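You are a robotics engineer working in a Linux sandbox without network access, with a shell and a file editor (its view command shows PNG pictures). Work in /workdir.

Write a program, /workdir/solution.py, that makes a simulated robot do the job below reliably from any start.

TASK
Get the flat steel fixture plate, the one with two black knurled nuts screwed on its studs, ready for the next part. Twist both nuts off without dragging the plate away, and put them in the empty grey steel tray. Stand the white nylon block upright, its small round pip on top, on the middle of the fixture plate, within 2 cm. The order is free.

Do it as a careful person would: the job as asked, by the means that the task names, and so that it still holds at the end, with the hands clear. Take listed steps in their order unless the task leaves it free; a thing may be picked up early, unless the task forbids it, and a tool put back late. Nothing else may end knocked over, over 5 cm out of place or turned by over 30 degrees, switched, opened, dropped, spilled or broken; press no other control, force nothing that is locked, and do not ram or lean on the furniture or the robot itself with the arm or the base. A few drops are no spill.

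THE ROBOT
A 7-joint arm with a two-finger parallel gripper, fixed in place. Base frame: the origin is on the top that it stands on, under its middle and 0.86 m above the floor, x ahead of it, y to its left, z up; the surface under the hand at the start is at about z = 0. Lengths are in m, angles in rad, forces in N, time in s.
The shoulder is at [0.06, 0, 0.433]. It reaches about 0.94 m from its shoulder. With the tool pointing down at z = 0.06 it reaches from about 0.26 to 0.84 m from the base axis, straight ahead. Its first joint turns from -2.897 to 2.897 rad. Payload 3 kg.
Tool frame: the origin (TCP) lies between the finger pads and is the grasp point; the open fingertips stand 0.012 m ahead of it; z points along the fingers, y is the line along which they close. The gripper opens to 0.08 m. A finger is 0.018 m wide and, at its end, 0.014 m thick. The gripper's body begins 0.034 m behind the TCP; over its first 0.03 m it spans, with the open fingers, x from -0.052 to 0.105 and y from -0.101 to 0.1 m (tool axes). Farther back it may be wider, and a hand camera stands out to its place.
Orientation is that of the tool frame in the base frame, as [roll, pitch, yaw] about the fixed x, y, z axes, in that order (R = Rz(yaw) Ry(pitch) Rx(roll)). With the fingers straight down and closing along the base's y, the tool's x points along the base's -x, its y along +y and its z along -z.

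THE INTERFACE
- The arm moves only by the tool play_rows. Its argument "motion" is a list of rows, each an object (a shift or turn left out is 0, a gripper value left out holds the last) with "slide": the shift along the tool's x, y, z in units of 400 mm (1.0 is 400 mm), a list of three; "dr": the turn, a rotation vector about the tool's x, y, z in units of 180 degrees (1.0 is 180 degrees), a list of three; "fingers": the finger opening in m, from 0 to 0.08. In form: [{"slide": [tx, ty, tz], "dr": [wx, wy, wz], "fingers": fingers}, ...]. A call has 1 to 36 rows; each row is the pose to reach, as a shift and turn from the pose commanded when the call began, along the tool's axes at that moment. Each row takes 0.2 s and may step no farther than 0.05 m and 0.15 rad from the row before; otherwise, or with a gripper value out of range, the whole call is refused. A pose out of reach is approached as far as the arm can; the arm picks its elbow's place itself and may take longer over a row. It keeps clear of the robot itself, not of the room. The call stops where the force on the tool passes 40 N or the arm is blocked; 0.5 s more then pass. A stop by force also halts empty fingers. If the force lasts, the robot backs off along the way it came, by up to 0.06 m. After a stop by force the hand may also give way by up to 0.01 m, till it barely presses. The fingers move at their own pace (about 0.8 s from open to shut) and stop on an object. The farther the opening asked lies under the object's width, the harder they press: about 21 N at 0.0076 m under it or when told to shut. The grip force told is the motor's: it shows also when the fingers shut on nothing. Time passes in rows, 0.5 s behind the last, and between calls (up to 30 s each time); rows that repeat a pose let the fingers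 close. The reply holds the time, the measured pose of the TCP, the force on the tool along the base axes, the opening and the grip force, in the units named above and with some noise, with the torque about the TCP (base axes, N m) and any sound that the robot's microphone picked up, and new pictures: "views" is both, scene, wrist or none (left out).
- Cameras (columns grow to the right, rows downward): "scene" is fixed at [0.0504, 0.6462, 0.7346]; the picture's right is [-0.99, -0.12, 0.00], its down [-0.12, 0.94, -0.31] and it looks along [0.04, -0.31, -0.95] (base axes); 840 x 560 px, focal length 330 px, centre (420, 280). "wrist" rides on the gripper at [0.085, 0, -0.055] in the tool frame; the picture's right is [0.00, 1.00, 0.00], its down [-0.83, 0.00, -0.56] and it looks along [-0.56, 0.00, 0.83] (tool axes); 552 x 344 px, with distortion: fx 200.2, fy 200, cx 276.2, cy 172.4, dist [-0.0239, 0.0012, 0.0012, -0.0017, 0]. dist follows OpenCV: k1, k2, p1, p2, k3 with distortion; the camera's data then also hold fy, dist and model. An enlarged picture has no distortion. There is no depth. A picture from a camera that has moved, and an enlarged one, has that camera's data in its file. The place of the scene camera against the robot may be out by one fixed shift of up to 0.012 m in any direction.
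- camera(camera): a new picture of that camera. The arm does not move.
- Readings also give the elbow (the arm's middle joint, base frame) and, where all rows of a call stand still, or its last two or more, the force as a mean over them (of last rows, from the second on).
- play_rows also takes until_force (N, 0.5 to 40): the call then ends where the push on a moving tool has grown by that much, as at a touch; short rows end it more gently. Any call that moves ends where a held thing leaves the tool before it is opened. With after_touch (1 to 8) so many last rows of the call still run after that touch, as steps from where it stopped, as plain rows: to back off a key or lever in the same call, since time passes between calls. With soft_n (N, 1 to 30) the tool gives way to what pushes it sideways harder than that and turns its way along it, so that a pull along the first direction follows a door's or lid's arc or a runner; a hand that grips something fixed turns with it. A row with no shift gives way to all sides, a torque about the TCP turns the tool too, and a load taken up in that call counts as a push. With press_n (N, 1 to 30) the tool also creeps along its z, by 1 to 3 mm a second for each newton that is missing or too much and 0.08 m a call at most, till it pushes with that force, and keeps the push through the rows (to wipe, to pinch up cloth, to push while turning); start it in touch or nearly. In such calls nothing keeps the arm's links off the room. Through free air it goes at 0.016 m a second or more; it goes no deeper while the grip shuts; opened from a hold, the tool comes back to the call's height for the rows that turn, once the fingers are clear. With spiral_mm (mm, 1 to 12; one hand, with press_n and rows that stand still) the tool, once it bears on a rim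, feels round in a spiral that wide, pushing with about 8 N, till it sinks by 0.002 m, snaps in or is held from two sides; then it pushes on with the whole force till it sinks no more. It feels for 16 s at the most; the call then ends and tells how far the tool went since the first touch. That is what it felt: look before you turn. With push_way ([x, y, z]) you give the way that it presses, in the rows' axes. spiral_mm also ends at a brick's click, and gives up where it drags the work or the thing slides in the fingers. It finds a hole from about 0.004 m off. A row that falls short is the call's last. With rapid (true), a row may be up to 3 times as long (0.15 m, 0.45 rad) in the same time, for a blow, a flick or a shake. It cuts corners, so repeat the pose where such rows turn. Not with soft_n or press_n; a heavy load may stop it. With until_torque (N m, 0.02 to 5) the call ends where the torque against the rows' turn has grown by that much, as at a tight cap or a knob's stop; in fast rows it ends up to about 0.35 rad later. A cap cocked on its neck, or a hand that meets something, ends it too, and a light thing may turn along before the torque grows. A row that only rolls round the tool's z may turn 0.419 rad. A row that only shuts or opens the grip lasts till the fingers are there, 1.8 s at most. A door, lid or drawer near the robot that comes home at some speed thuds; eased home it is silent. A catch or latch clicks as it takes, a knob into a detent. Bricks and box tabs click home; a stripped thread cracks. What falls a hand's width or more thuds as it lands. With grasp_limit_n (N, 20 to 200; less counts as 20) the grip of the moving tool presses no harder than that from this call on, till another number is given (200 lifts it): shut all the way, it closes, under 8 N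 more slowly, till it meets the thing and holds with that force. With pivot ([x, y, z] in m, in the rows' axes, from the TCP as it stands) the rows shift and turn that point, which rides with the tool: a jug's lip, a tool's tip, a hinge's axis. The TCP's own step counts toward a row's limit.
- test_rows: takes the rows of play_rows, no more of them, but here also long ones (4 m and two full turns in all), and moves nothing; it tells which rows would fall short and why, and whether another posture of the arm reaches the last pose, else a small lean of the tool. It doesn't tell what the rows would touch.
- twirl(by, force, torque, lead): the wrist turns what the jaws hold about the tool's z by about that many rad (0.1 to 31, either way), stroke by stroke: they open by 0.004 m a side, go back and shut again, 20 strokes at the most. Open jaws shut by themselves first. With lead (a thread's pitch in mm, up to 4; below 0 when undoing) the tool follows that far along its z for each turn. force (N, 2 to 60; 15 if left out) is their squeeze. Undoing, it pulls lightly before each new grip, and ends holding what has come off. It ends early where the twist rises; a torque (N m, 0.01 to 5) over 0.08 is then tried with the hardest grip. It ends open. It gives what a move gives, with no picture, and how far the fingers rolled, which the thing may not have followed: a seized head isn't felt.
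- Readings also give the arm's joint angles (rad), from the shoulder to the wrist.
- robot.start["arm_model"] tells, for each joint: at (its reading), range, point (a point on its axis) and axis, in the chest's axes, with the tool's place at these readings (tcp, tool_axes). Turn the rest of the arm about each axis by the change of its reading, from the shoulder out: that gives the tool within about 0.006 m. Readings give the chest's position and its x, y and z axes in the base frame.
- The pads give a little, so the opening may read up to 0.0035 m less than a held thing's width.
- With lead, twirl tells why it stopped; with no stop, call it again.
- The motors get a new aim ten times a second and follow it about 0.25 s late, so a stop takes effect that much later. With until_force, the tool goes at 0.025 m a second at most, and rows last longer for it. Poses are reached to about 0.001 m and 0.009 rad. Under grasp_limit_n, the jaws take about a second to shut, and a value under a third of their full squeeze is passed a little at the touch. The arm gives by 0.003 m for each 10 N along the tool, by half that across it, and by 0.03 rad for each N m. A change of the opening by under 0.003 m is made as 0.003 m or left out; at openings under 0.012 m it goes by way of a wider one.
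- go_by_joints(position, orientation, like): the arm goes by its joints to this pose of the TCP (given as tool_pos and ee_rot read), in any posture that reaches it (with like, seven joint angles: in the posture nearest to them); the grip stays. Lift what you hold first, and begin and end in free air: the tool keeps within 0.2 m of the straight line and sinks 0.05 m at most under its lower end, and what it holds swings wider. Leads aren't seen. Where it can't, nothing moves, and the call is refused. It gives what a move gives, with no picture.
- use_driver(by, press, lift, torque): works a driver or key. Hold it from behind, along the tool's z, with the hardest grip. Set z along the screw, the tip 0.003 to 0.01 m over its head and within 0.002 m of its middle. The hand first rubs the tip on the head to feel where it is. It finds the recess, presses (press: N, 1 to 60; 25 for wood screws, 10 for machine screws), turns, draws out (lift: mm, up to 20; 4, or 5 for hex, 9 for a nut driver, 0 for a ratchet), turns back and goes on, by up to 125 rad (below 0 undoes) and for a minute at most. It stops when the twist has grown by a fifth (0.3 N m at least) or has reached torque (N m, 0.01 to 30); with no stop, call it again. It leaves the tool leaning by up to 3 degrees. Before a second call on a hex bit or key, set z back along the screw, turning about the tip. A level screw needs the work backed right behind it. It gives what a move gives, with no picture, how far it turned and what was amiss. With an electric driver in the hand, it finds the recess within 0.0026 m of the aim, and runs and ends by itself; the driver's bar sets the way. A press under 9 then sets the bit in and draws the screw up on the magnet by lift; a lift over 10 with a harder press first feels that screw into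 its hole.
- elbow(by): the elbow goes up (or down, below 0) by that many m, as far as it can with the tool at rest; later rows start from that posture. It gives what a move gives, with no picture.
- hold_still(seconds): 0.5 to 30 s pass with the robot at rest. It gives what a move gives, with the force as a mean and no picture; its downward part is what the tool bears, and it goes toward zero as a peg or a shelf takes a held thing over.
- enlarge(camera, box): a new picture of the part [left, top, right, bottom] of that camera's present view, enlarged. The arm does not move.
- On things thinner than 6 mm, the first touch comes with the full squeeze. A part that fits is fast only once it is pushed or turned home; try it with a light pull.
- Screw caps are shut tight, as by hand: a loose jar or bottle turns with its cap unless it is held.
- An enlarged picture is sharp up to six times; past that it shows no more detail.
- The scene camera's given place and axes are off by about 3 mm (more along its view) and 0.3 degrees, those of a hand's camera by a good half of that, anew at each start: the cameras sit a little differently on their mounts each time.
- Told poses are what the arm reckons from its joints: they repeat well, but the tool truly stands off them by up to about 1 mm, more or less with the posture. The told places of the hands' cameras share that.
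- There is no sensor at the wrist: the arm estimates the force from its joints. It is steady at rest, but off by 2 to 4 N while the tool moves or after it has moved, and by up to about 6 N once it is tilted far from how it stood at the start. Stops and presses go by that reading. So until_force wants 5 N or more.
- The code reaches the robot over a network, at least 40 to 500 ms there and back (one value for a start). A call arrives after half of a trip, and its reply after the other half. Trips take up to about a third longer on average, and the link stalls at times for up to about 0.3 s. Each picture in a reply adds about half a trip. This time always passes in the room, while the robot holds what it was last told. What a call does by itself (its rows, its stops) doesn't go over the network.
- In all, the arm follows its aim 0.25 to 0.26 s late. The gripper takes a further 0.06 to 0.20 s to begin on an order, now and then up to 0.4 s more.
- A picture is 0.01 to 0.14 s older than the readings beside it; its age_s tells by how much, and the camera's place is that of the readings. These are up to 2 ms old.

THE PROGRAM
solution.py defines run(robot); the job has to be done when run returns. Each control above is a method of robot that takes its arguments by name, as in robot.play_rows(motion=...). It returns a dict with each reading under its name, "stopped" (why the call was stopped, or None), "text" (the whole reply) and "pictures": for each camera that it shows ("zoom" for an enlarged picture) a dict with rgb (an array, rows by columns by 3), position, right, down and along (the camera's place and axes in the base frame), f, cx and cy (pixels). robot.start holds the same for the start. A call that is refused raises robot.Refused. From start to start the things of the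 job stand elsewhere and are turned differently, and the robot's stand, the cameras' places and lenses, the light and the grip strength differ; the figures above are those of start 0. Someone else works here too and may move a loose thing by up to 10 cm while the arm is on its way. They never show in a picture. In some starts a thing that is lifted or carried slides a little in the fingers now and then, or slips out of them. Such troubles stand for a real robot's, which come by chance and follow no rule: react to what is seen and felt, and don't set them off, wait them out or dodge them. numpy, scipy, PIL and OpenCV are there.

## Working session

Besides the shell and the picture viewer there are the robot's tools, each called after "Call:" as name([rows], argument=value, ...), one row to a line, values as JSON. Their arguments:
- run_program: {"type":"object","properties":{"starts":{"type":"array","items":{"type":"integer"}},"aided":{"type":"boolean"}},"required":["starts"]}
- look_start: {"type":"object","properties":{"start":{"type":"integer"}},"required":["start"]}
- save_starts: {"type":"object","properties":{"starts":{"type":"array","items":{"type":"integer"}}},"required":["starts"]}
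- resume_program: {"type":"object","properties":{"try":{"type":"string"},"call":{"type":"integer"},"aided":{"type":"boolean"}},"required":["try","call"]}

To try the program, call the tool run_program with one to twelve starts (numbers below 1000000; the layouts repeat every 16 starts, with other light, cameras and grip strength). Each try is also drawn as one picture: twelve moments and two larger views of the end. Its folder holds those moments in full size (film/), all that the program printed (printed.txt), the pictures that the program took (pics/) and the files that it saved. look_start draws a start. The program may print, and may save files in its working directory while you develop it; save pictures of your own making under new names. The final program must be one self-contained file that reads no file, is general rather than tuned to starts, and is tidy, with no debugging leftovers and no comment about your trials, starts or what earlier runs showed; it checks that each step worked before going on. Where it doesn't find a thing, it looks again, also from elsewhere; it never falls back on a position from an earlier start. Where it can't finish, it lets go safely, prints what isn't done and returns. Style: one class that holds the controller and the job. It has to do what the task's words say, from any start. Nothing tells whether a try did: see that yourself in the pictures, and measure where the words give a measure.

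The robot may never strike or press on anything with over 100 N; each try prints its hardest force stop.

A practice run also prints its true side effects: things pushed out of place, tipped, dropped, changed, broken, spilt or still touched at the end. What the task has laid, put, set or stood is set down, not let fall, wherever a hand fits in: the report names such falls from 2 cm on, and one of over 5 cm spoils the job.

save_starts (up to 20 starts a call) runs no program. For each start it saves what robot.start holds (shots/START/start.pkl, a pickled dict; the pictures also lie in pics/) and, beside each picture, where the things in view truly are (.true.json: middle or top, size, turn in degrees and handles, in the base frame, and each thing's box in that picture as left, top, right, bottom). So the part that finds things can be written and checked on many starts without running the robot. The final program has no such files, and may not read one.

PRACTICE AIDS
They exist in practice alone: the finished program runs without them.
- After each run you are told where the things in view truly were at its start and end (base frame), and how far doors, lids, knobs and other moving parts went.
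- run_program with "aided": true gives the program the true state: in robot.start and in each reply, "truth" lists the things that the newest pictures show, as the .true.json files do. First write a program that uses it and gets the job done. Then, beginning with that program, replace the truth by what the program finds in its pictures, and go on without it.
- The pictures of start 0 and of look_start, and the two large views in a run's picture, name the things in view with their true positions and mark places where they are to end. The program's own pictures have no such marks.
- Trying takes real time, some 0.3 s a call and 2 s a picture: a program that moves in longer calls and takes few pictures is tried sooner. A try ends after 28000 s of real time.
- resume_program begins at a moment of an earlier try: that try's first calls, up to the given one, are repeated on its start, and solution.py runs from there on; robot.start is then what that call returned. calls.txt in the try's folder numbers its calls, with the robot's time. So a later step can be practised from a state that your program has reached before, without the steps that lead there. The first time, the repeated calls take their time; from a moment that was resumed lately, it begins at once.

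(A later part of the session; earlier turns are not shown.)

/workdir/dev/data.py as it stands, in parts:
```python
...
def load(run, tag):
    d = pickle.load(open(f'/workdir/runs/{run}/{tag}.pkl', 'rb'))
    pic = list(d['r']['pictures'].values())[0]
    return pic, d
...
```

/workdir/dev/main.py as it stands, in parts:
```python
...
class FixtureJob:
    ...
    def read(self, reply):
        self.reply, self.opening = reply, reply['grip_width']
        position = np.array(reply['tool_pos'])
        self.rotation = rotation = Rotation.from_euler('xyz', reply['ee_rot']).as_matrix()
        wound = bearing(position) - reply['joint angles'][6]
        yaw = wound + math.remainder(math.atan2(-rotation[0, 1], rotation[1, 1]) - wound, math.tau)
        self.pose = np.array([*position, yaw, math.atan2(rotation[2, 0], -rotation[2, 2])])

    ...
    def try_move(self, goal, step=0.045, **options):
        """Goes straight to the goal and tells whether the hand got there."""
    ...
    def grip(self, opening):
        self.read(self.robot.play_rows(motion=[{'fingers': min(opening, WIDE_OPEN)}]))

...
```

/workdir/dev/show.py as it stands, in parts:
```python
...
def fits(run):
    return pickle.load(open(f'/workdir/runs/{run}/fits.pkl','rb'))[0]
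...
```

```bash
cd /workdir; cat dev/hook.py dev/edit.py dev/L.sh dev/show.py dev/base.py; ls runs dev
```

```text
# ======== development logging ========
import pickle, traceback, time as _time
_LOG = open('log.txt', 'w')
def _log(*a):
    print(*a, file=_LOG, flush=True)
def _fmt(x):
    if isinstance(x, Record) and hasattr(x, 'shape'):
        nm = [k for k, s in globals().items() if s is x.shape][0]
        return f"{nm}{np.round(x.pose, 4).tolist()}" + (f" s{x.score:.2f}/{x.weakest:.2f} seen{x.seen:.2f} w{x.warmth:.2f} sp{x.spread:.2f}" if hasattr(x, 'score') else '')
    if isinstance(x, Record): return 'rec'
    if isinstance(x, np.ndarray): return str(np.round(x, 4).tolist()) if x.size < 9 else 'arr'
    if isinstance(x, (list, tuple)): return '[' + '; '.join(_fmt(y) for y in x[:5]) + ']'
    if callable(x): return 'fn'
    if isinstance(x, float): return f'{x:.4f}'
    return str(x)
_depth = [0]; _nv = [0]
def _wrap(name, entry=False):
    f = getattr(FixtureJob, name)
    def g(self, *a, **k):
        if entry: _log(' ' * _depth[0] + f'> {name}', _fmt(a[:2]), 't', self.reply['clock'])
        _depth[0] += 1
        try:
            r = f(self, *a, **k)
        except Exception as e:
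            _depth[0] -= 1
            if entry: _log(' ' * _depth[0] + f'! {name}', repr(e))
            raise
        _depth[0] -= 1
        if r is not None or not entry: _log(' ' * _depth[0] + f'< {name}', _fmt(r))
        return r
    setattr(FixtureJob, name, g)
for _n in ('find', 'unscrew', 'store_nut', 'stand_block', 'pick_up', 'set_down', 'get_clear', 'calibrate', 'leave_start', 'next_step', 'carry', 'scan', 'take', 'stand_up', 'find_stray_nut', 'survey'):
    if hasattr(FixtureJob, _n): _wrap(_n, True)
for _n in ('spot', 'look_again', 'still_there', 'nuts_on_studs', 'nuts_in_tray', 'place_in_tray'):
    if hasattr(FixtureJob, _n): _wrap(_n)
_read0 = FixtureJob.read
def _read(self, reply):
    _read0(self, reply)
    if reply.get('stopped') or reply.get('sound') or 'strokes' in reply:
        _log(' ' * _depth[0] + '  STOP', reply['clock'], _fmt(self.pose), 'w', self.opening, 'F', reply['wrist_force'], str(reply['stopped'])[:90], reply.get('sound'), reply.get('fingers rolled'))
    _TRAIL.append((reply['clock'], self.pose.copy(), self.opening, reply['wrist_force'], reply['joint angles'], reply['text'] if reply.get('stopped') else ''))
_TRAIL = []
FixtureJob.read = _read
_view0 = FixtureJob.view
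_make0 = make_view
def make_view(picture, in_the_way, shift):
    pickle.dump((picture, in_the_way, shift), open(f'v{_nv[0]:03d}.pkl', 'wb'))
    v = _make0(picture, in_the_way, shift); v.n = _nv[0]; _nv[0] += 1
    return v
def _view(self, *a, **k):
    v = _view0(self, *a, **k)
    _log(' ' * _depth[0] + f'  v{v.n}', _fmt(self.pose))
    return v
FixtureJob.view = _view
_fit0 = fit; _FITS = []
def fit(views, shape, pose, *a, **k):
    r = _fit0(views, shape, pose, *a, **k)
    _FITS.append(([v.n for v in views], [k for k, s in globals().items() if s is shape][0], r.pose.copy(), r.score, r.weakest, r.seen, r.warmth, r.spread))
    return r
def run(robot):
    job = FixtureJob(robot); t0 = _time.process_time()
    try:
        job.run()
    except Exception:
        _log(traceback.format_exc()); print(traceback.format_exc()[-400:])
    _log('camera_error', _fmt(job.camera_error), 'cpu', round(_time.process_time() - t0), 'clock', job.reply['clock'])
    pickle.dump((_FITS, _TRAIL), open('fits.pkl', 'wb'))
"""helpers for editing main.py: from edit import *; rep/method/func; save()"""
import re
s=open('/workdir/dev/main.py').read()
def rep(a,b,n=1):
    global s
    assert s.count(a)>=1,a
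    s=s.replace(a,b) if n==0 else s.replace(a,b,n)
def method(name,new):
    global s
    m=re.search(r'^    def '+name+r'\(.*?(?=^    def |^    # ---- |^\ndef )',s,re.S|re.M); assert m,name
    s=s[:m.start()]+new.lstrip('\n')+('\n' if new.strip() else '')+s[m.end():]
def func(name,new):
    global s
    m=re.search(r'^def '+name+r'\(.*?(?=^def |^class )',s,re.S|re.M); assert m,name
    s=s[:m.start()]+new.lstrip('\n')+('\n\n' if new.strip() else '')+s[m.end():]
def save():
    open('/workdir/dev/main.py','w').write(s)
    open('/workdir/solution.py','w').write(s+open('/workdir/dev/hook.py').read())
#!/bin/bash
grep -v "^ *v[0-9]\|< spot\|survey\|next_step True" /workdir/runs/$1/log.txt | sed 's/ seen[0-9.]* w[-0-9.]* sp[0-9.]*//g; s/the force on the tool changed.*/TOUCH/' | cut -c1-${2:-140}
"""show.py run v1 v2 ... : views with their best fits -> view/a.png"""
import sys, pickle, numpy as np, cv2
sys.path.insert(0,'/workdir/dev')
import main as m
from data import sheet
def getview(run,n):
    v=m.make_view(*pickle.load(open(f'/workdir/runs/{run}/v{n:03d}.pkl','rb'))); v.n=n; return v
def fits(run):
    return pickle.load(open(f'/workdir/runs/{run}/fits.pkl','rb'))[0]
def draw(img,v,shape,pose,col,text=''):
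    px=m.project(v,m.placed(shape.points,pose))
    cv2.polylines(img,[cv2.convexHull(np.round(np.clip(px,-3000,3000)*8).astype(np.int32))],True,col,1,cv2.LINE_AA,3)
    if text: cv2.putText(img,text,tuple(int(x) for x in np.clip([px[:,0].min(),px[:,1].min()-3],[0,20],[470,340])),0,0.4,col,1,cv2.LINE_AA)
def picture(run,n,gain=1.3):
    v=getview(run,n); img=np.clip(v.rgb*gain,0,255).astype(np.uint8)
    edge=cv2.morphologyEx(v.hidden.astype(np.uint8),cv2.MORPH_GRADIENT,np.ones((2,2),np.uint8))>0; img[edge]=(90,90,255)
    done=[]
    for ns,name,pose,s,w,*_ in sorted([f for f in fits(run) if n in f[0]],key=lambda f:-(f[3]+f[4])):
        if len(done)<4 and all(np.linalg.norm(pose[:2]-p[:2])>.02 or name[:3]!=k[:3] for k,p in done):
            done.append((name,pose)); draw(img,v,getattr(m,name),pose,(0,255,0) if w>.09 else (255,80,80),f'{name.replace("_ON_","")[:6]} {s:.2f}/{w:.2f}')
    return img
if __name__=='__main__':
    ims=[];lab=[];run=None
    for a in sys.argv[1:]:
        if 'start' in a: run=a
        else: ims.append(picture(run,int(a))); lab.append(f'{run} v{a}')
    sheet(ims,min(3,len(ims)),'/workdir/view/a.png',lab)
import math, pickle, time
import numpy as np
import cv2
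from scipy.spatial.transform import Rotation as Rot

def down(yaw, lean=0.0, toward=None):
    R = Rot.from_rotvec([0, 0, yaw]).as_matrix() @ np.diag([-1.0, 1.0, -1.0])
    if lean:
        t = yaw if toward is None else toward
        R = Rot.from_rotvec(lean * np.array([math.sin(t), -math.cos(t), 0])).as_matrix() @ R
    return R

class Dev:
    def __init__(self, robot):
        self.robot = robot
        self.truth = {}
        self.n = 0
        self.take(robot.start)
    def take(self, r):
        if 'tool_pos' in r:
            self.r = r
            self.p = np.array(r['tool_pos'], float)
            self.R = Rot.from_euler('xyz', r['ee_rot']).as_matrix()
        tr = r.get('truth')
        if tr:
            things = tr['things'] if isinstance(tr, dict) and 'things' in tr else tr
            self.last_truth = things
        return r
    def show(self, tag):
        r = self.r
        print(tag, 't', r['clock'], 'p', r['tool_pos'], 'rot', r['ee_rot'], 'F', r['wrist_force'], 'T', r['torque'], 'w', r['grip_width'], 'ff', r['finger_force'], 'q', r['joint angles'], 'stopped', r['stopped'])
    def rows(self, p, R, step=0.04, turn=0.12, fingers=None):
        d = self.R.T @ (np.asarray(p) - self.p)
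        w = Rot.from_matrix(self.R.T @ R).as_rotvec()
        n = max(1, math.ceil(np.linalg.norm(d) / step), math.ceil(np.linalg.norm(w) / turn))
        out = []
        for i in range(1, n + 1):
            row = {'slide': list(d * i / n / 0.4), 'dr': list(w * i / n / math.pi)}
            if fingers is not None: row['fingers'] = fingers
            out.append(row)
        return out
    def move(self, p, R=None, step=0.04, turn=0.12, fingers=None, **kw):
        R = self.R if R is None else R
        while True:
            rows = self.rows(p, R, step, turn, fingers)
            r = self.take(self.robot.play_rows(motion=rows[:36], **kw))
            if len(rows) <= 36 or r['stopped']: return r
    def grip(self, w, n=1, **kw):
        return self.take(self.robot.play_rows(motion=[{'fingers': w}] * n, **kw))
    def snap(self, tag, cam='wrist', box=None):
        r = self.robot.camera(camera=cam) if box is None else self.robot.enlarge(camera=cam, box=[int(b) for b in box])
        self.take(r)
        pickle.dump({'r': r, 'p': self.p, 'R': self.R}, open(f'{tag}.pkl', 'wb'))
        return list(r['pictures'].values())[0]
    def yaw_lean(self):
        z = self.R[:, 2]
        ax = np.cross([0, 0, -1.0], z); s = np.linalg.norm(ax)
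        lv = ax / s * math.atan2(s, -z[2]) if s > 1e-9 else np.zeros(3)
        F = Rot.from_rotvec(-lv).as_matrix() @ self.R
        yaw = math.atan2(-F[1, 0], -F[0, 0])
        guess = math.atan2(self.p[1], self.p[0] - 0.06) - self.r['joint angles'][6]
        yaw += 2 * math.pi * round((guess - yaw) / (2 * math.pi))
        return yaw, lv
    def go(self, p, yaw, lean=0.0, toward=0.0, step=0.045, fingers=None, **kw):
        lv1 = lean * np.array([math.sin(toward), -math.cos(toward), 0])
        while True:
            y0, lv0 = self.yaw_lean()
            n = max(1, math.ceil(np.linalg.norm(p - self.p) / step), math.ceil(math.hypot(yaw - y0, np.linalg.norm(lv1 - lv0)) / 0.135))
            rows = []
            for i in range(1, n + 1):
                t = i / n
                if abs(yaw - y0) * t > 2.9 or i > 36: break
                R = Rot.from_rotvec(lv0 + t * (lv1 - lv0)).as_matrix() @ down(y0 + t * (yaw - y0))
                row = {'slide': list(self.R.T @ (p - self.p) * t / 0.4), 'dr': list(Rot.from_matrix(self.R.T @ R).as_rotvec() / math.pi)}
                if fingers is not None: row['fingers'] = fingers
                rows.append(row)
            r = self.take(self.robot.play_rows(motion=rows, **kw))
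            if len(rows) == n or r['stopped']: return r
    def box_of(self, centre, half):
        """zoom box round a point"""
        cam = self.p + self.R @ np.array([0.085, 0, -0.055])
        A = np.array([[0, 1, 0], [-0.8275, 0, -0.5615], [-0.5615, 0, 0.8275]]) @ self.R.T
        q = A @ (np.asarray(centre) - cam)
        x, y = 276 + 200 * q[0] / q[2], 172 + 200 * q[1] / q[2]
        w = min(275, 200 * half / q[2]); h = w * 344 / 552
        x = min(max(x, w), 552 - w); y = min(max(y, h), 344 - h)
        return [x - w, y - h, x + w, y + h]
    def thing(self, name):
        for t in list(getattr(self, 'last_truth', [])) + list(self.first_truth):
            if t['name'] == name and 'centre' in t: return t
dev:
L.sh
base.py
data.py
e1.py
e2.py
e3.py
e4.py
edit.py
hook.py
main.py
sheet.py
show.py
stereo.py
t1.py
tv.py
tv2.py
vis.py

runs:
003_start0
004_start0
005_start1
005_start11
005_start12
005_start15
005_start16
005_start2
005_start23
005_start26
005_start4
005_start44
005_start5
005_start9
006_start15
012_start0
012_start44
012_start7
013_start208
013_start210
013_start212
013_start213
013_start215
013_start216
013_start217
013_start219
013_start220
013_start223
```

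```bash
cd /workdir; ls; cat runs/013_start216/calls.txt | sed -n 18,50p | cut -c1-260
```

```text
dev
pics
runs
shots
solution.py
start0
view
18 59.1 s play_rows
19 59.3 s enlarge
20 60.7 s play_rows
21 61.6 s play_rows
22 62.7 s play_rows
23 62.9 s enlarge
24 66.7 s play_rows
25 133.1 s twirl
26 208.1 s twirl
27 279.9 s twirl
28 349.9 s twirl
29 351.2 s play_rows
30 352.4 s play_rows
31 353.4 s play_rows
32 358.7 s play_rows
33 361.6 s play_rows
34 361.8 s enlarge
35 365.2 s play_rows
36 365.4 s enlarge
37 366.8 s play_rows
38 367.7 s play_rows
39 368.9 s play_rows
40 369.0 s enlarge
41 373.0 s play_rows
42 447.6 s twirl
43 473.2 s twirl
44 474.1 s play_rows
45 476.8 s play_rows
46 478.3 s play_rows
47 480.8 s play_rows
48 481.0 s enlarge
49 482.4 s play_rows
50 485.7 s play_rows
```

```bash
cd /workdir; python - <<'E'
import pickle,numpy as np
np.set_printoptions(precision=4,suppress=True,linewidth=200)
for run in ('013_start216','013_start212','013_start208'):
    f,tr=pickle.load(open(f'runs/{run}/fits.pkl','rb'))
    print(run)
    k=0
    for i,t in enumerate(tr):
        if 'roll' in t[5] or 'twirl' in t[5] or 'stroke' in t[5]:
            print(i,t[0],t[1],t[2],t[3],np.round(t[4],2)); print('   ',t[5][:700].replace('\n',' | '))
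            k+=1
            if k>3: break
E
```

```text
013_start216
19 349.9 [ 0.4659  0.4674  0.0555 -0.2986  0.007 ] 0.0429 [-0.6, 0.1, 0.1] [ 0.93  0.87 -0.07  1.84  0.14  0.45  1.06]
    clock: 349.9 | tool_pos: [0.4659, 0.4674, 0.0555] | ee_rot: [3.142, -0.007, 2.843] | wrist_force: [-0.6, 0.1, 0.1] | mean force: [-0.55, -0.17, 0.16] | torque: [0.01, 0.04, 0.02] | grip_width: 0.0429 | finger_force: 0.1 | joint angles: [0.934, 0.866, -0.072, 1.838, 0.143, 0.447, 1.056] | elbow: [0.24, 0.2332, 0.575] | chest position: [-0.0, -0.0002, 0.4329] | chest axes: [[1.0, 0.0, 0.0], [0.0, 1.0, 0.0], [0.0, 0.0, 1.0]] | fingers rolled: -4.573 | strokes: 8 | stopped: it turns too hard, or the strokes slip, at about 0.49 N m
31 473.2 [0.4665 0.4652 0.0565 4.7756 0.014 ] 0.0274 [-0.2, 0.1, -0.5] [ 0.16  1.08  0.7   1.78 -1.05  0.7  -3.31]
    clock: 473.2 | tool_pos: [0.4665, 0.4652, 0.0565] | ee_rot: [3.14, -0.014, 1.634] | wrist_force: [-0.2, 0.1, -0.5] | torque: [0.03, 0.02, -0.03] | grip_width: 0.0274 | finger_force: 37.5 | joint angles: [0.164, 1.079, 0.696, 1.777, -1.047, 0.696, -3.313] | elbow: [0.356, 0.1031, 0.5271] | chest position: [-0.0, -0.0002, 0.4329] | chest axes: [[1.0, 0.0, 0.0], [0.0, 1.0, 0.0], [0.0, 0.0, 1.0]] | fingers rolled: -3.159 | strokes: 3 | stopped: it has come off its thread and is still held
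60 738.7 [0.5079 0.3954 0.0591 4.5936 0.004 ] 0.0274 [0.4, -0.1, -1.7] [ 0.02  1.03  0.68  1.86 -1.06  0.67 -3.23]
    clock: 738.7 | tool_pos: [0.5079, 0.3954, 0.0591] | ee_rot: [3.136, -0.004, 1.452] | wrist_force: [0.4, -0.1, -1.7] | torque: [0.07, 0.13, -0.05] | grip_width: 0.0274 | finger_force: 22.1 | joint angles: [0.023, 1.03, 0.682, 1.857, -1.061, 0.667, -3.227] | elbow: [0.363, 0.0589, 0.5409] | chest position: [-0.0, -0.0002, 0.4329] | chest axes: [[1.0, 0.0, 0.0], [0.0, 1.0, 0.0], [0.0, 0.0, 1.0]] | fingers rolled: -9.25 | strokes: 4 | stopped: it has come off its thread and is still held
013_start212
18 274.7 [0.5013 0.5019 0.0581 4.7065 0.01  ] 0.028 [-1.2, -1.3, -1.0] [ 0.25  1.16  0.7   1.56 -0.98  0.78 -3.34]
    clock: 274.7 | tool_pos: [0.5013, 0.5019, 0.0581] | ee_rot: [3.137, -0.01, 1.565] | wrist_force: [-1.2, -1.3, -1.0] | torque: [0.07, -0.23, -0.14] | grip_width: 0.028 | finger_force: 20.2 | joint angles: [0.246, 1.162, 0.696, 1.564, -0.977, 0.782, -3.339] | elbow: [0.3531, 0.1281, 0.5009] | chest position: [-0.0, 0.0, 0.433] | chest axes: [[1.0, 0.0, 0.0], [0.0, 1.0, 0.0], [0.0, 0.0, 1.0]] | fingers rolled: -2.793 | strokes: 2 | stopped: it has come off its thread and is still held
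40 512.3 [0.4442 0.4441 0.0574 4.7906 0.002 ] 0.028 [0.8, -0.5, -0.9] [ 0.12  1.03  0.7   1.89 -1.1   0.67 -3.26]
    clock: 512.3 | tool_pos: [0.4442, 0.4441, 0.0574] | ee_rot: [3.138, -0.002, 1.649] | wrist_force: [0.8, -0.5, -0.9] | torque: [0.08, -0.01, -0.14] | grip_width: 0.028 | finger_force: 20.3 | joint angles: [0.124, 1.031, 0.703, 1.887, -1.103, 0.672, -3.262] | elbow: [0.355, 0.0908, 0.5411] | chest position: [-0.0, 0.0, 0.433] | chest axes: [[1.0, 0.0, 0.0], [0.0, 1.0, 0.0], [0.0, 0.0, 1.0]] | fingers rolled: -9.425 | strokes: 4 | stopped: it has come off its thread and is still held
013_start208
15 231.4 [0.4313 0.4306 0.0583 4.8186 0.007 ] 0.0279 [0.4, 0.8, -1.8] [ 0.09  1.01  0.71  1.96 -1.13  0.64 -3.26]
    clock: 231.4 | tool_pos: [0.4313, 0.4306, 0.0583] | ee_rot: [-3.14, -0.007, 1.677] | wrist_force: [0.4, 0.8, -1.8] | torque: [-0.14, 0.02, -0.1] | grip_width: 0.0279 | finger_force: 24.3 | joint angles: [0.093, 1.007, 0.709, 1.955, -1.131, 0.644, -3.259] | elbow: [0.354, 0.081, 0.549] | chest position: [0.0001, 0.0001, 0.4332] | chest axes: [[1.0, 0.0, 0.0], [0.0, 1.0, 0.0], [0.0, 0.0, 1.0]] | fingers rolled: -9.425 | strokes: 4 | stopped: it has come off its thread and is still held
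37 479.4 [0.3742 0.375  0.0568 4.9915 0.009 ] 0.0279 [-0.8, 0.0, -0.9] [ 0.05  0.88  0.66  2.21 -1.27  0.51 -3.26]
    clock: 479.4 | tool_pos: [0.3742, 0.375, 0.0568] | ee_rot: [3.135, -0.009, 1.85] | wrist_force: [-0.8, 0.0, -0.9] | torque: [0.0, 0.04, 0.01] | grip_width: 0.0279 | finger_force: 24.1 | joint angles: [0.052, 0.878, 0.656, 2.206, -1.271, 0.506, -3.259] | elbow: [0.3421, 0.0651, 0.585] | chest position: [0.0001, 0.0001, 0.4332] | chest axes: [[1.0, 0.0, 0.0], [0.0, 1.0, 0.0], [0.0, 0.0, 1.0]] | fingers rolled: -9.425 | strokes: 4 | stopped: it has come off its thread and is still held
```

```bash
cd /workdir; cat > dev/e5.py <<'E'

def run(robot):
    job = FixtureJob.__new__(FixtureJob); job.robot = robot; job.held = None
    job.read(robot.start)
    out = open('log.txt', 'w')
    def st(tag, truth=False):
        r = job.reply
        s = f"{tag} t{r['clock']} z{job.pose[2]:.4f} yaw{job.pose[3]:.2f} w{job.opening} F{r['wrist_force']} T{r['torque']} {r['stopped']} {r.get('sound')}"
        if truth:
            tr = robot.camera(camera='wrist')['truth']
            tr = tr['things'] if isinstance(tr, dict) else tr
            s += ' ' + str([(t['name'][:9], np.round(t.get('centre', t.get('top')), 4).tolist(), t.get('turn_deg', t.get('turn'))) for t in tr if 'nut' in t['name'] or 'plate' in t['name']])
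            if tag == 'start': print(tr, file=out)
        print(s, file=out, flush=True)
    st('start', True)
    xy = job.pose[:2].copy(); z = job.pose[2]
    for stroke in range(4):
        job.grip(0.04)
        job.try_move(np.array([*xy, z, -0.9, 0]))
        job.read(robot.play_rows(motion=[{'fingers': 0}], grasp_limit_n=25)); st('shut', True)
        yaw = -0.9
        for k in range(10):
            yaw += 0.5; z += 0.5 / math.tau * 0.00175
            ok = job.try_move(np.array([*xy, z, yaw, 0]), until_torque=0.2)
            st(f'turn{stroke}.{k}', k % 3 == 0 or not ok)
            if not ok: break
        if not ok:
            for k in range(4):
                job.try_move(job.pose + [0, 0, 0.0015, 0, 0]); st('pull', True)
            break
E
cat dev/main.py dev/e5.py > solution.py
```

```text
(no output)
```

Call:
resume_program(try="013_start216", call=26, aided=true)

```text
start 216: the program ran to its end; ended at 343 s after 78 calls; force stops 0; side effects: fixture nut is still touched; picture: runs/014_start216/film.png
truly, at the start (base frame, m): fixture plate middle [0.438, 0.438, 0.023], turned 45.0 degrees; arbor tray top [0.615, 0.615, 0.004], turned 45.0 degrees; nylon blank middle [0.248, 0.667, 0.022], turned 45.0 degrees; press lever middle [0.005, 0.493, 0.326], turned to 0.0 degrees (shut 0.0, open 150.0); press ram middle [0.021, 0.403, 0.243], slid to 0.0 (shut 0.0, open 0.06); rear bush middle [0.127, 0.509, 0.027], slid to 0.0 (shut 0.0, open 0.016); steel link middle [0.139, 0.52, 0.011], turned 45.0 degrees; end mill middle [0.014, 0.75, 0.055], turned 45.0 degrees; collet middle [0.156, 0.672, 0.024], turned 45.0 degrees; collet middle [0.129, 0.716, 0.024], turned 85.0 degrees; measuring jug middle [-0.11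, 0.725, 0.073], turned -45.0 degrees; end mill middle [0.046, 0.781, 0.057], turned 45.0 degrees; front bush middle [0.191, 0.445, 0.027], slid to 0.0 (shut 0.0, open 0.016); nylon pip middle [0.248, 0.667, 0.044], slid to -0.0 (shut 0.0, open 0.005); steel link middle [0.202, 0.457, 0.011], turned 45.0 degrees; end mill middle [0.078, 0.813, 0.059], turned 45.0 degrees
truly, at the end (base frame, m): fixture plate middle [0.439, 0.439, 0.023], turned 45.0 degrees; nylon blank middle [0.248, 0.667, 0.022], turned 45.0 degrees; knurled nut middle [0.467, 0.467, 0.05], turned 59.0 degrees; knurled nut middle [0.411, 0.411, 0.038], turned 45.0 degrees; arbor tray middle [0.615, 0.615, 0.02], turned 45.0 degrees; steel link middle [0.202, 0.457, 0.011], turned 45.0 degrees; front bush middle [0.191, 0.445, 0.027], slid to 0.0 (shut 0.0, open 0.016); nylon pip middle [0.248, 0.667, 0.044], slid to -0.0 (shut 0.0, open 0.005); steel link middle [0.139, 0.52, 0.011], turned 45.0 degrees; rear bush middle [0.127, 0.509, 0.027], slid to 0.0 (shut 0.0, open 0.016); collet middle [0.156, 0.672, 0.024], turned 45.0 degrees; collet tray middle [0.17, 0.721, 0.01], turned 45.0 degrees; collet middle [0.182, 0.769, 0.024], turned 105.0 degrees; collet middle [0.129, 0.716, 0.024], turned 85.0 degrees
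truly, parts that move: press lever turns from 0 (shut) to 150 (open) degrees: 0 at the start, 0 to 0 on the way, 0 at the end; press ram slides from 0 (shut) to 60 (open) mm: 0 at the start, 0 to 0 on the way, 0 at the end; rear bush slides from 0 (shut) to 16 (open) mm: 0 at the start, 0 to 0 on the way, 0 at the end; front bush slides from 0 (shut) to 16 (open) mm: 0 at the start, 0 to 0 on the way, 0 at the end; nylon pip slides from 0 (shut) to 5 (open) mm: -0 at the start, -0 to -0 on the way, -0 at the end
```

```bash
cd /workdir; cat runs/014_start216/log.txt | cut -c1-330
```

```text
[{'name': 'fixture plate', 'centre': [0.438, 0.438, 0.023], 'size': [0.14, 0.09, 0.045], 'yaw': 45.0, 'tilt': 0, 'foot_top_z': [0.0, 0.045]}, {'name': 'nylon blank', 'centre': [0.248, 0.667, 0.022], 'size': [0.05, 0.03, 0.044], 'yaw': 45.0, 'tilt': 0, 'foot_top_z': [0.0, 0.044]}, {'name': 'knurled nut', 'centre': [0.467, 0.467, 
start t208.1 z0.0525 yaw4.80 w0.0425 F[0.8, -0.3, -0.9] T[0.11, 0.22, 0.04] None None [('fixture p', [0.438, 0.438, 0.023], None), ('knurled n', [0.467, 0.467, 0.047], None), ('knurled n', [0.41, 0.41, 0.038], None)]
shut t223.0 z0.0520 yaw-0.90 w0.0274 F[0.0, -0.9, 0.3] T[0.18, 0.16, 0.04] None None [('fixture p', [0.438, 0.439, 0.023], None), ('knurled n', [0.467, 0.467, 0.047], None), ('knurled n', [0.41, 0.41, 0.038], None)]
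turn0.0 t225.4 z0.0523 yaw-0.40 w0.0274 F[-1.5, -2.5, -0.3] T[0.21, 0.16, -0.05] None None [('fixture p', [0.438, 0.439, 0.023], None), ('knurled n', [0.467, 0.467, 0.047], None), ('knurled n', [0.41, 0.41, 0.038], None)]
turn0.1 t227.4 z0.0525 yaw0.10 w0.0274 F[-1.3, -2.8, -1.2] T[0.18, 0.1, -0.02] None None
turn0.2 t229.0 z0.0526 yaw0.60 w0.0274 F[-3.3, -2.9, 0.4] T[0.23, 0.12, 0.06] None None
turn0.3 t230.8 z0.0528 yaw1.10 w0.0274 F[-4.3, -4.4, -1.9] T[-0.06, 0.08, 0.05] None None [('fixture p', [0.438, 0.439, 0.023], None), ('knurled n', [0.467, 0.467, 0.047], None), ('knurled n', [0.41, 0.41, 0.038], None)]
turn0.4 t232.8 z0.0530 yaw1.60 w0.0274 F[-4.7, -3.6, -2.8] T[-0.02, 0.09, -0.05] None None
turn0.5 t234.5 z0.0532 yaw2.10 w0.0274 F[-3.9, 0.4, -3.3] T[-0.14, 0.05, 0.03] None None
turn0.6 t236.2 z0.0534 yaw2.60 w0.0274 F[-2.9, -1.4, -3.5] T[0.08, 0.12, 0.03] None None [('fixture p', [0.439, 0.439, 0.023], None), ('knurled n', [0.467, 0.467, 0.048], None), ('knurled n', [0.41, 0.41, 0.038], None)]
turn0.7 t238.2 z0.0535 yaw3.10 w0.0274 F[-4.4, -1.8, -3.2] T[0.14, 0.08, 0.0] None None
turn0.8 t239.9 z0.0536 yaw3.60 w0.0274 F[-4.1, -2.7, -3.3] T[0.13, -0.07, 0.06] None None
turn0.9 t241.6 z0.0537 yaw4.10 w0.0274 F[-3.7, -1.5, -4.5] T[0.26, 0.23, 0.08] None None [('fixture p', [0.439, 0.439, 0.023], None), ('knurled n', [0.467, 0.467, 0.048], None), ('knurled n', [0.41, 0.41, 0.038], None)]
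shut t256.3 z0.0538 yaw-0.90 w0.0274 F[0.5, 0.2, 0.1] T[0.03, 0.07, 0.03] None None [('fixture p', [0.438, 0.439, 0.023], None), ('knurled n', [0.467, 0.467, 0.048], None), ('knurled n', [0.41, 0.41, 0.038], None)]
turn1.0 t258.3 z0.0539 yaw-0.40 w0.0274 F[-2.9, -0.1, -0.3] T[0.19, 0.15, 0.02] None None [('fixture p', [0.438, 0.439, 0.023], None), ('knurled n', [0.467, 0.467, 0.048], None), ('knurled n', [0.41, 0.41, 0.038], None)]
turn1.1 t260.7 z0.0541 yaw0.10 w0.0274 F[-4.7, -1.4, -0.9] T[0.09, -0.02, 0.13] None None
turn1.2 t262.9 z0.0542 yaw0.60 w0.0274 F[-4.1, -2.4, 0.1] T[0.34, 0.07, -0.01] None None
turn1.3 t264.6 z0.0541 yaw1.10 w0.0274 F[-5.6, -3.2, -0.3] T[-0.02, 0.1, 0.07] None None [('fixture p', [0.438, 0.439, 0.023], None), ('knurled n', [0.467, 0.467, 0.049], None), ('knurled n', [0.41, 0.41, 0.038], None)]
turn1.4 t266.9 z0.0547 yaw1.60 w0.0274 F[-5.3, -4.5, -1.0] T[0.05, 0.11, 0.11] None None
turn1.5 t269.1 z0.0551 yaw2.10 w0.0274 F[-1.6, -1.5, -0.9] T[0.05, 0.13, 0.03] None None
turn1.6 t270.7 z0.0543 yaw2.59 w0.0274 F[-2.6, -2.9, 0.7] T[0.08, 0.09, 0.03] None None [('fixture p', [0.439, 0.439, 0.023], None), ('knurled n', [0.467, 0.467, 0.049], None), ('knurled n', [0.41, 0.41, 0.038], None)]
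turn1.7 t272.7 z0.0559 yaw3.10 w0.0274 F[-0.1, -1.6, -0.9] T[0.26, 0.03, 0.0] None None
turn1.8 t274.4 z0.0549 yaw3.60 w0.0274 F[0.3, -0.1, -1.1] T[0.14, 0.12, 0.07] None None
turn1.9 t276.1 z0.0554 yaw4.09 w0.0274 F[-1.0, -0.4, -0.9] T[0.2, 0.04, 0.05] None None [('fixture p', [0.439, 0.439, 0.023], None), ('knurled n', [0.467, 0.467, 0.049], None), ('knurled n', [0.41, 0.41, 0.038], None)]
shut t288.8 z0.0552 yaw-0.90 w0.0274 F[-0.1, -0.2, 0.4] T[0.13, 0.2, 0.05] None None [('fixture p', [0.439, 0.439, 0.023], None), ('knurled n', [0.467, 0.467, 0.049], None), ('knurled n', [0.41, 0.41, 0.038], None)]
turn2.0 t290.8 z0.0552 yaw-0.40 w0.0274 F[-0.6, -0.6, -0.7] T[0.1, -0.03, -0.02] None None [('fixture p', [0.439, 0.439, 0.023], None), ('knurled n', [0.467, 0.467, 0.049], None), ('knurled n', [0.41, 0.41, 0.038], None)]
turn2.1 t292.8 z0.0556 yaw0.10 w0.0274 F[-1.3, -0.4, -1.2] T[0.05, 0.05, -0.01] None None
turn2.2 t294.5 z0.0558 yaw0.60 w0.0274 F[-1.5, -0.6, -0.3] T[0.1, 0.09, 0.0] None None
turn2.3 t296.1 z0.0559 yaw1.10 w0.0274 F[-0.8, -0.4, -0.2] T[0.14, -0.02, 0.1] None None [('fixture p', [0.439, 0.439, 0.023], None), ('knurled n', [0.467, 0.467, 0.049], None), ('knurled n', [0.41, 0.41, 0.038], None)]
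turn2.4 t298.5 z0.0559 yaw1.60 w0.0274 F[-0.2, 2.0, 0.2] T[0.17, -0.06, 0.08] None None
turn2.5 t300.2 z0.0558 yaw2.10 w0.0274 F[0.4, 4.0, -0.5] T[-0.04, -0.14, 0.07] None None
turn2.6 t301.9 z0.0564 yaw2.61 w0.0274 F[-1.5, 3.9, -0.8] T[0.15, 0.03, -0.09] None None [('fixture p', [0.439, 0.439, 0.023], None), ('knurled n', [0.467, 0.467, 0.049], None), ('knurled n', [0.41, 0.41, 0.038], None)]
turn2.7 t304.0 z0.0560 yaw3.10 w0.0274 F[-2.3, 0.5, -0.5] T[0.15, 0.12, 0.13] None None
turn2.8 t306.5 z0.0571 yaw3.60 w0.0274 F[-2.7, 1.2, -0.2] T[0.05, 0.19, 0.06] None None
turn2.9 t308.6 z0.0566 yaw4.09 w0.0274 F[-3.8, 0.4, -1.0] T[0.05, 0.24, 0.05] None None [('fixture p', [0.439, 0.439, 0.023], None), ('knurled n', [0.467, 0.467, 0.05], None), ('knurled n', [0.41, 0.41, 0.038], None)]
shut t321.9 z0.0566 yaw-0.90 w0.0274 F[0.9, -0.4, -0.4] T[0.11, 0.21, 0.04] None None [('fixture p', [0.439, 0.439, 0.023], None), ('knurled n', [0.467, 0.467, 0.049], None), ('knurled n', [0.41, 0.41, 0.038], None)]
turn3.0 t323.9 z0.0566 yaw-0.40 w0.0274 F[0.1, -0.2, -1.1] T[0.18, 0.14, 0.09] None None [('fixture p', [0.439, 0.439, 0.023], None), ('knurled n', [0.467, 0.467, 0.049], None), ('knurled n', [0.41, 0.41, 0.038], None)]
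turn3.1 t326.7 z0.0572 yaw0.10 w0.0274 F[0.4, -0.8, -0.5] T[0.06, 0.09, 0.08] None None
turn3.2 t328.4 z0.0570 yaw0.60 w0.0274 F[-2.2, -0.5, -0.9] T[0.22, 0.11, 0.14] None None
turn3.3 t330.9 z0.0573 yaw1.10 w0.0274 F[-0.4, 0.0, -1.1] T[0.12, 0.17, 0.07] None None [('fixture p', [0.439, 0.439, 0.023], None), ('knurled n', [0.467, 0.467, 0.049], None), ('knurled n', [0.41, 0.41, 0.038], None)]
turn3.4 t332.9 z0.0574 yaw1.60 w0.0274 F[-0.4, -3.3, 0.1] T[0.11, 0.2, -0.04] None None
turn3.5 t334.6 z0.0572 yaw2.10 w0.0274 F[0.4, -3.5, -0.7] T[0.01, 0.1, 0.03] None None
turn3.6 t336.3 z0.0583 yaw2.60 w0.0274 F[1.1, -1.8, -1.1] T[0.17, 0.23, -0.08] None None [('fixture p', [0.439, 0.439, 0.023], None), ('knurled n', [0.467, 0.468, 0.05], None), ('knurled n', [0.41, 0.411, 0.038], None)]
turn3.7 t338.2 z0.0573 yaw3.10 w0.0274 F[-0.5, -0.1, -1.5] T[-0.03, 0.17, 0.2] None None
turn3.8 t340.8 z0.0576 yaw3.60 w0.0274 F[-0.2, 0.9, -1.2] T[-0.01, 0.05, 0.08] None None
turn3.9 t342.9 z0.0580 yaw4.09 w0.0274 F[0.0, -0.7, -0.5] T[0.17, 0.05, 0.03] None None [('fixture p', [0.439, 0.439, 0.023], None), ('knurled n', [0.467, 0.467, 0.05], None), ('knurled n', [0.411, 0.411, 0.038], None)]
```

```bash
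cd /workdir
cat > dev/e5.py <<'E'

def run(robot):
    job = FixtureJob.__new__(FixtureJob); job.robot = robot; job.held = None
    job.read(robot.start)
    out = open('log.txt', 'w')
    def st(tag, truth=False):
        r = job.reply
        s = f"{tag} t{r['clock']} p{np.round(job.pose,4).tolist()} w{job.opening} F{r['wrist_force']} T{r['torque']} q{np.round(r['joint angles'],2).tolist()} {r['stopped']} {r.get('sound')}"
        if truth:
            tr = robot.camera(camera='wrist')['truth']
            s += ' ' + str([(t['centre'], t['yaw'], t['tilt']) for t in tr if 'nut' in t['name'] or 'plate' in t['name']])
        print(s, file=out, flush=True)
    def roll(angle, **k):
        n = math.ceil(abs(angle) / 0.4)
        job.read(robot.play_rows(motion=[{'dr': [0, 0, -angle * i / n / math.pi]} for i in range(1, n + 1)], **k))
    st('start', True)
    xy = job.pose[:2].copy(); z = job.pose[2]
    job.try_move(np.array([*xy, z, 3.5, 0])); st('pre')
    for stroke in range(4):
        job.grip(0.038); st('open')
        roll(-0.7 - job.pose[3]); st('back')
        job.try_move(np.array([*xy, z, -0.7, 0])); st('centre')
        job.read(robot.play_rows(motion=[{'fingers': 0}], grasp_limit_n=25)); st('shut')
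        roll(4.2, press_n=5, push_way=[0, 0, -1], until_torque=0.3); st('turn', True)
        print(job.reply['text'][-300:], file=out)
        z += 4.2 / math.tau * 0.00175
        if job.pose[2] > z + 0.008: break
E
cat dev/main.py dev/e5.py > solution.py
```

```text
(no output)
```

Call:
resume_program(try="013_start216", call=26, aided=true)

```text
start 216: the program ran to its end; ended at 243 s after 20 calls; force stops 0; side effects: fixture nut is still touched; picture: runs/015_start216/film.png
truly, at the start (base frame, m): fixture plate middle [0.438, 0.438, 0.023], turned 45.0 degrees; arbor tray top [0.615, 0.615, 0.004], turned 45.0 degrees; nylon blank middle [0.248, 0.667, 0.022], turned 45.0 degrees; press lever middle [0.005, 0.493, 0.326], turned to 0.0 degrees (shut 0.0, open 150.0); press ram middle [0.021, 0.403, 0.243], slid to 0.0 (shut 0.0, open 0.06); rear bush middle [0.127, 0.509, 0.027], slid to 0.0 (shut 0.0, open 0.016); steel link middle [0.139, 0.52, 0.011], turned 45.0 degrees; end mill middle [0.014, 0.75, 0.055], turned 45.0 degrees; collet middle [0.156, 0.672, 0.024], turned 45.0 degrees; collet middle [0.129, 0.716, 0.024], turned 85.0 degrees; measuring jug middle [-0.11, 0.725, 0.073], turned -45.0 degrees; end mill middle [0.046, 0.781, 0.057], turned 45.0 degrees; front bush middle [0.191, 0.445, 0.027], slid to 0.0 (shut 0.0, open 0.016); nylon pip middle [0.248, 0.667, 0.044], slid to -0.0 (shut 0.0, open 0.005); steel link middle [0.202, 0.457, 0.011], turned 45.0 degrees; end mill middle [0.078, 0.813, 0.059], turned 45.0 degrees
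truly, at the end (base frame, m): fixture plate middle [0.438, 0.438, 0.023], turned 45.0 degrees; nylon blank middle [0.248, 0.667, 0.022], turned 45.0 degrees; knurled nut middle [0.467, 0.467, 0.066], turned -12.0 degrees; knurled nut middle [0.41, 0.41, 0.038], turned 45.0 degrees; arbor tray middle [0.615, 0.615, 0.02], turned 45.0 degrees; steel link middle [0.202, 0.457, 0.011], turned 45.0 degrees; front bush middle [0.191, 0.445, 0.027], slid to 0.0 (shut 0.0, open 0.016); nylon pip middle [0.248, 0.667, 0.044], slid to -0.0 (shut 0.0, open 0.005); steel link middle [0.139, 0.52, 0.011], turned 45.0 degrees; rear bush middle [0.127, 0.509, 0.027], slid to 0.0 (shut 0.0, open 0.016); collet middle [0.156, 0.672, 0.024], turned 45.0 degrees; collet tray middle [0.17, 0.721, 0.01], turned 45.0 degrees; collet middle [0.182, 0.769, 0.024], turned 105.0 degrees; collet middle [0.129, 0.716, 0.024], turned 85.0 degrees
truly, parts that move: press lever turns from 0 (shut) to 150 (open) degrees: 0 at the start, 0 to 0 on the way, 0 at the end; press ram slides from 0 (shut) to 60 (open) mm: 0 at the start, 0 to 0 on the way, 0 at the end; rear bush slides from 0 (shut) to 16 (open) mm: 0 at the start, 0 to 0 on the way, 0 at the end; front bush slides from 0 (shut) to 16 (open) mm: 0 at the start, 0 to 0 on the way, 0 at the end; nylon pip slides from 0 (shut) to 5 (open) mm: -0 at the start, -0 to -0 on the way, -0 at the end
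```

```bash
cd /workdir; cat runs/015_start216/log.txt | cut -c1-330; tail -5 runs/015_start216/printed.txt
```

```text
start t208.1 p[0.4665, 0.4673, 0.0525, 4.8036, 0.009] w0.0425 F[0.8, -0.3, -0.9] T[0.11, 0.22, 0.04] q[0.17, 1.09, 0.7, 1.76, -1.05, 0.71, -3.34] None None [([0.438, 0.438, 0.023], 45.0, 0), ([0.467, 0.467, 0.047], 4.0, 0), ([0.41, 0.41, 0.038], 45.0, 0)]
pre t211.3 p[0.4665, 0.4673, 0.0529, 3.4956, -0.002] w0.0425 F[0.0, -0.4, -1.2] T[0.17, 0.22, -0.05] q[0.32, 1.0, 0.53, 1.78, -0.84, 0.61, -2.13] None None
open t212.4 p[0.4665, 0.4673, 0.0528, 3.4976, -0.002] w0.0377 F[0.0, -0.2, -1.1] T[0.13, 0.24, -0.04] q[0.32, 1.0, 0.53, 1.78, -0.84, 0.6, -2.13] None None
back t215.3 p[0.4667, 0.4677, 0.0529, -0.7036, 0.004] w0.0377 F[-0.5, -0.4, -0.2] T[0.13, 0.17, -0.02] q[1.03, 0.88, -0.17, 1.83, 0.3, 0.46, 1.36] None None
centre t216.2 p[0.4659, 0.4663, 0.0525, -0.6946, -0.007] w0.0377 F[-0.1, -0.1, -0.1] T[0.11, 0.18, -0.09] q[1.04, 0.88, -0.17, 1.83, 0.29, 0.45, 1.36] None None
shut t217.5 p[0.4662, 0.4668, 0.0526, -0.6946, -0.007] w0.0274 F[-0.8, -1.0, 2.6] T[0.07, 0.18, -0.11] q[1.04, 0.88, -0.17, 1.83, 0.29, 0.45, 1.36] None None
turn t221.2 p[0.4659, 0.4671, 0.054, 3.5086, 0.004] w0.0274 F[0.7, 0.1, -3.5] T[0.17, 0.26, 0.01] q[0.3, 1.0, 0.55, 1.78, -0.87, 0.61, -2.12] None None [([0.438, 0.438, 0.023], 45.0, 0), ([0.466, 0.467, 0.048], -115.0, 0), ([0.41, 0.41, 0.038], 45.0, 0)]
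p_width: 0.0274
finger_force: 22.3
joint angles: [0.304, 1.0, 0.545, 1.785, -0.867, 0.609, -2.124]
elbow: [0.3371, 0.1322, 0.5441]
joints allow a turn about the tool's z of: [5.236, -1.571]
chest position: [-0.0, -0.0002, 0.4329]
chest axes: [[1.0, 0.0, 0.0], [0.0, 1.0, -0.0001], [0.0, 0.0001, 1.0]]
open t222.6 p[0.4662, 0.4668, 0.0552, 3.5096, 0.0] w0.0385 F[0.1, 0.4, -0.1] T[-0.03, 0.13, -0.01] q[0.3, 1.0, 0.55, 1.78, -0.86, 0.62, -2.13] None None
back t225.5 p[0.4661, 0.4668, 0.0557, -0.7086, -0.002] w0.0385 F[0.3, 0.3, -0.2] T[0.1, 0.14, -0.02] q[1.02, 0.87, -0.15, 1.84, 0.27, 0.44, 1.39] None None
centre t226.4 p[0.4662, 0.4669, 0.0535, -0.6916, -0.005] w0.0385 F[0.4, 0.7, 0.1] T[0.02, 0.14, 0.0] q[1.02, 0.88, -0.15, 1.83, 0.26, 0.45, 1.38] None None
shut t228.3 p[0.4661, 0.4667, 0.0534, -0.6916, -0.005] w0.0274 F[-1.3, -1.9, 1.3] T[0.02, 0.1, 0.01] q[1.02, 0.88, -0.15, 1.83, 0.26, 0.46, 1.38] None None
turn t232.0 p[0.4661, 0.4678, 0.0592, 3.5066, -0.005] w0.027 F[0.6, 0.0, -0.7] T[0.12, 0.3, 0.08] q[0.29, 1.0, 0.56, 1.78, -0.86, 0.64, -2.13] None None [([0.438, 0.438, 0.023], 45.0, 0), ([0.467, 0.467, 0.053], 125.0, 1), ([0.41, 0.41, 0.038], 45.0, 0)]
grip_width: 0.027
finger_force: 22.1
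joint angles: [0.291, 1.0, 0.565, 1.78, -0.864, 0.639, -2.128]
elbow: [0.3379, 0.1288, 0.545]
joints allow a turn about the tool's z of: [5.236, -1.571]
chest position: [-0.0, -0.0002, 0.4329]
chest axes: [[1.0, -0.0001, 0.0], [0.0001, 1.0, 0.0], [0.0, 0.0, 1.0]]
open t233.4 p[0.4665, 0.4672, 0.0584, 3.5026, -0.007] w0.0381 F[0.5, 0.3, -0.2] T[0.07, 0.28, 0.09] q[0.29, 1.0, 0.56, 1.78, -0.86, 0.64, -2.13] None None
back t236.3 p[0.4666, 0.4673, 0.0589, -0.7016, 0.001] w0.0381 F[0.7, 0.1, 0.8] T[0.11, 0.24, 0.14] q[1.0, 0.86, -0.14, 1.84, 0.24, 0.46, 1.4] None None
centre t237.2 p[0.4659, 0.4676, 0.0546, -0.6966, -0.0] w0.0381 F[0.3, -0.6, 0.9] T[0.2, 0.17, 0.06] q[1.0, 0.88, -0.14, 1.83, 0.24, 0.45, 1.39] None None
shut t238.7 p[0.4659, 0.4675, 0.0547, -0.6966, -0.0] w0.0274 F[0.1, -0.4, 0.8] T[0.18, 0.17, 0.06] q[1.0, 0.87, -0.14, 1.83, 0.24, 0.45, 1.39] None None
turn t242.9 p[0.4664, 0.4676, 0.0778, 3.5076, -0.004] w0.0274 F[0.9, -0.1, -0.3] T[0.15, 0.08, -0.01] q[0.27, 0.96, 0.59, 1.81, -0.85, 0.66, -2.13] None None [([0.438, 0.438, 0.023], 45.0, 0), ([0.467, 0.467, 0.066], -12.0, 1), ([0.41, 0.41, 0.038], 45.0, 0)]
]
grip_width: 0.0274
finger_force: 21.9
joint angles: [0.269, 0.962, 0.592, 1.806, -0.853, 0.656, -2.133]
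elbow: [0.3351, 0.1239, 0.5581]
joints allow a turn about the tool's z of: [5.236, -1.571]
chest position: [-0.0, -0.0002, 0.4329]
chest axes: [[1.0, 0.0, 0.0], [0.0, 1.0, 0.0], [0.0, 0.0, 1.0]]
```

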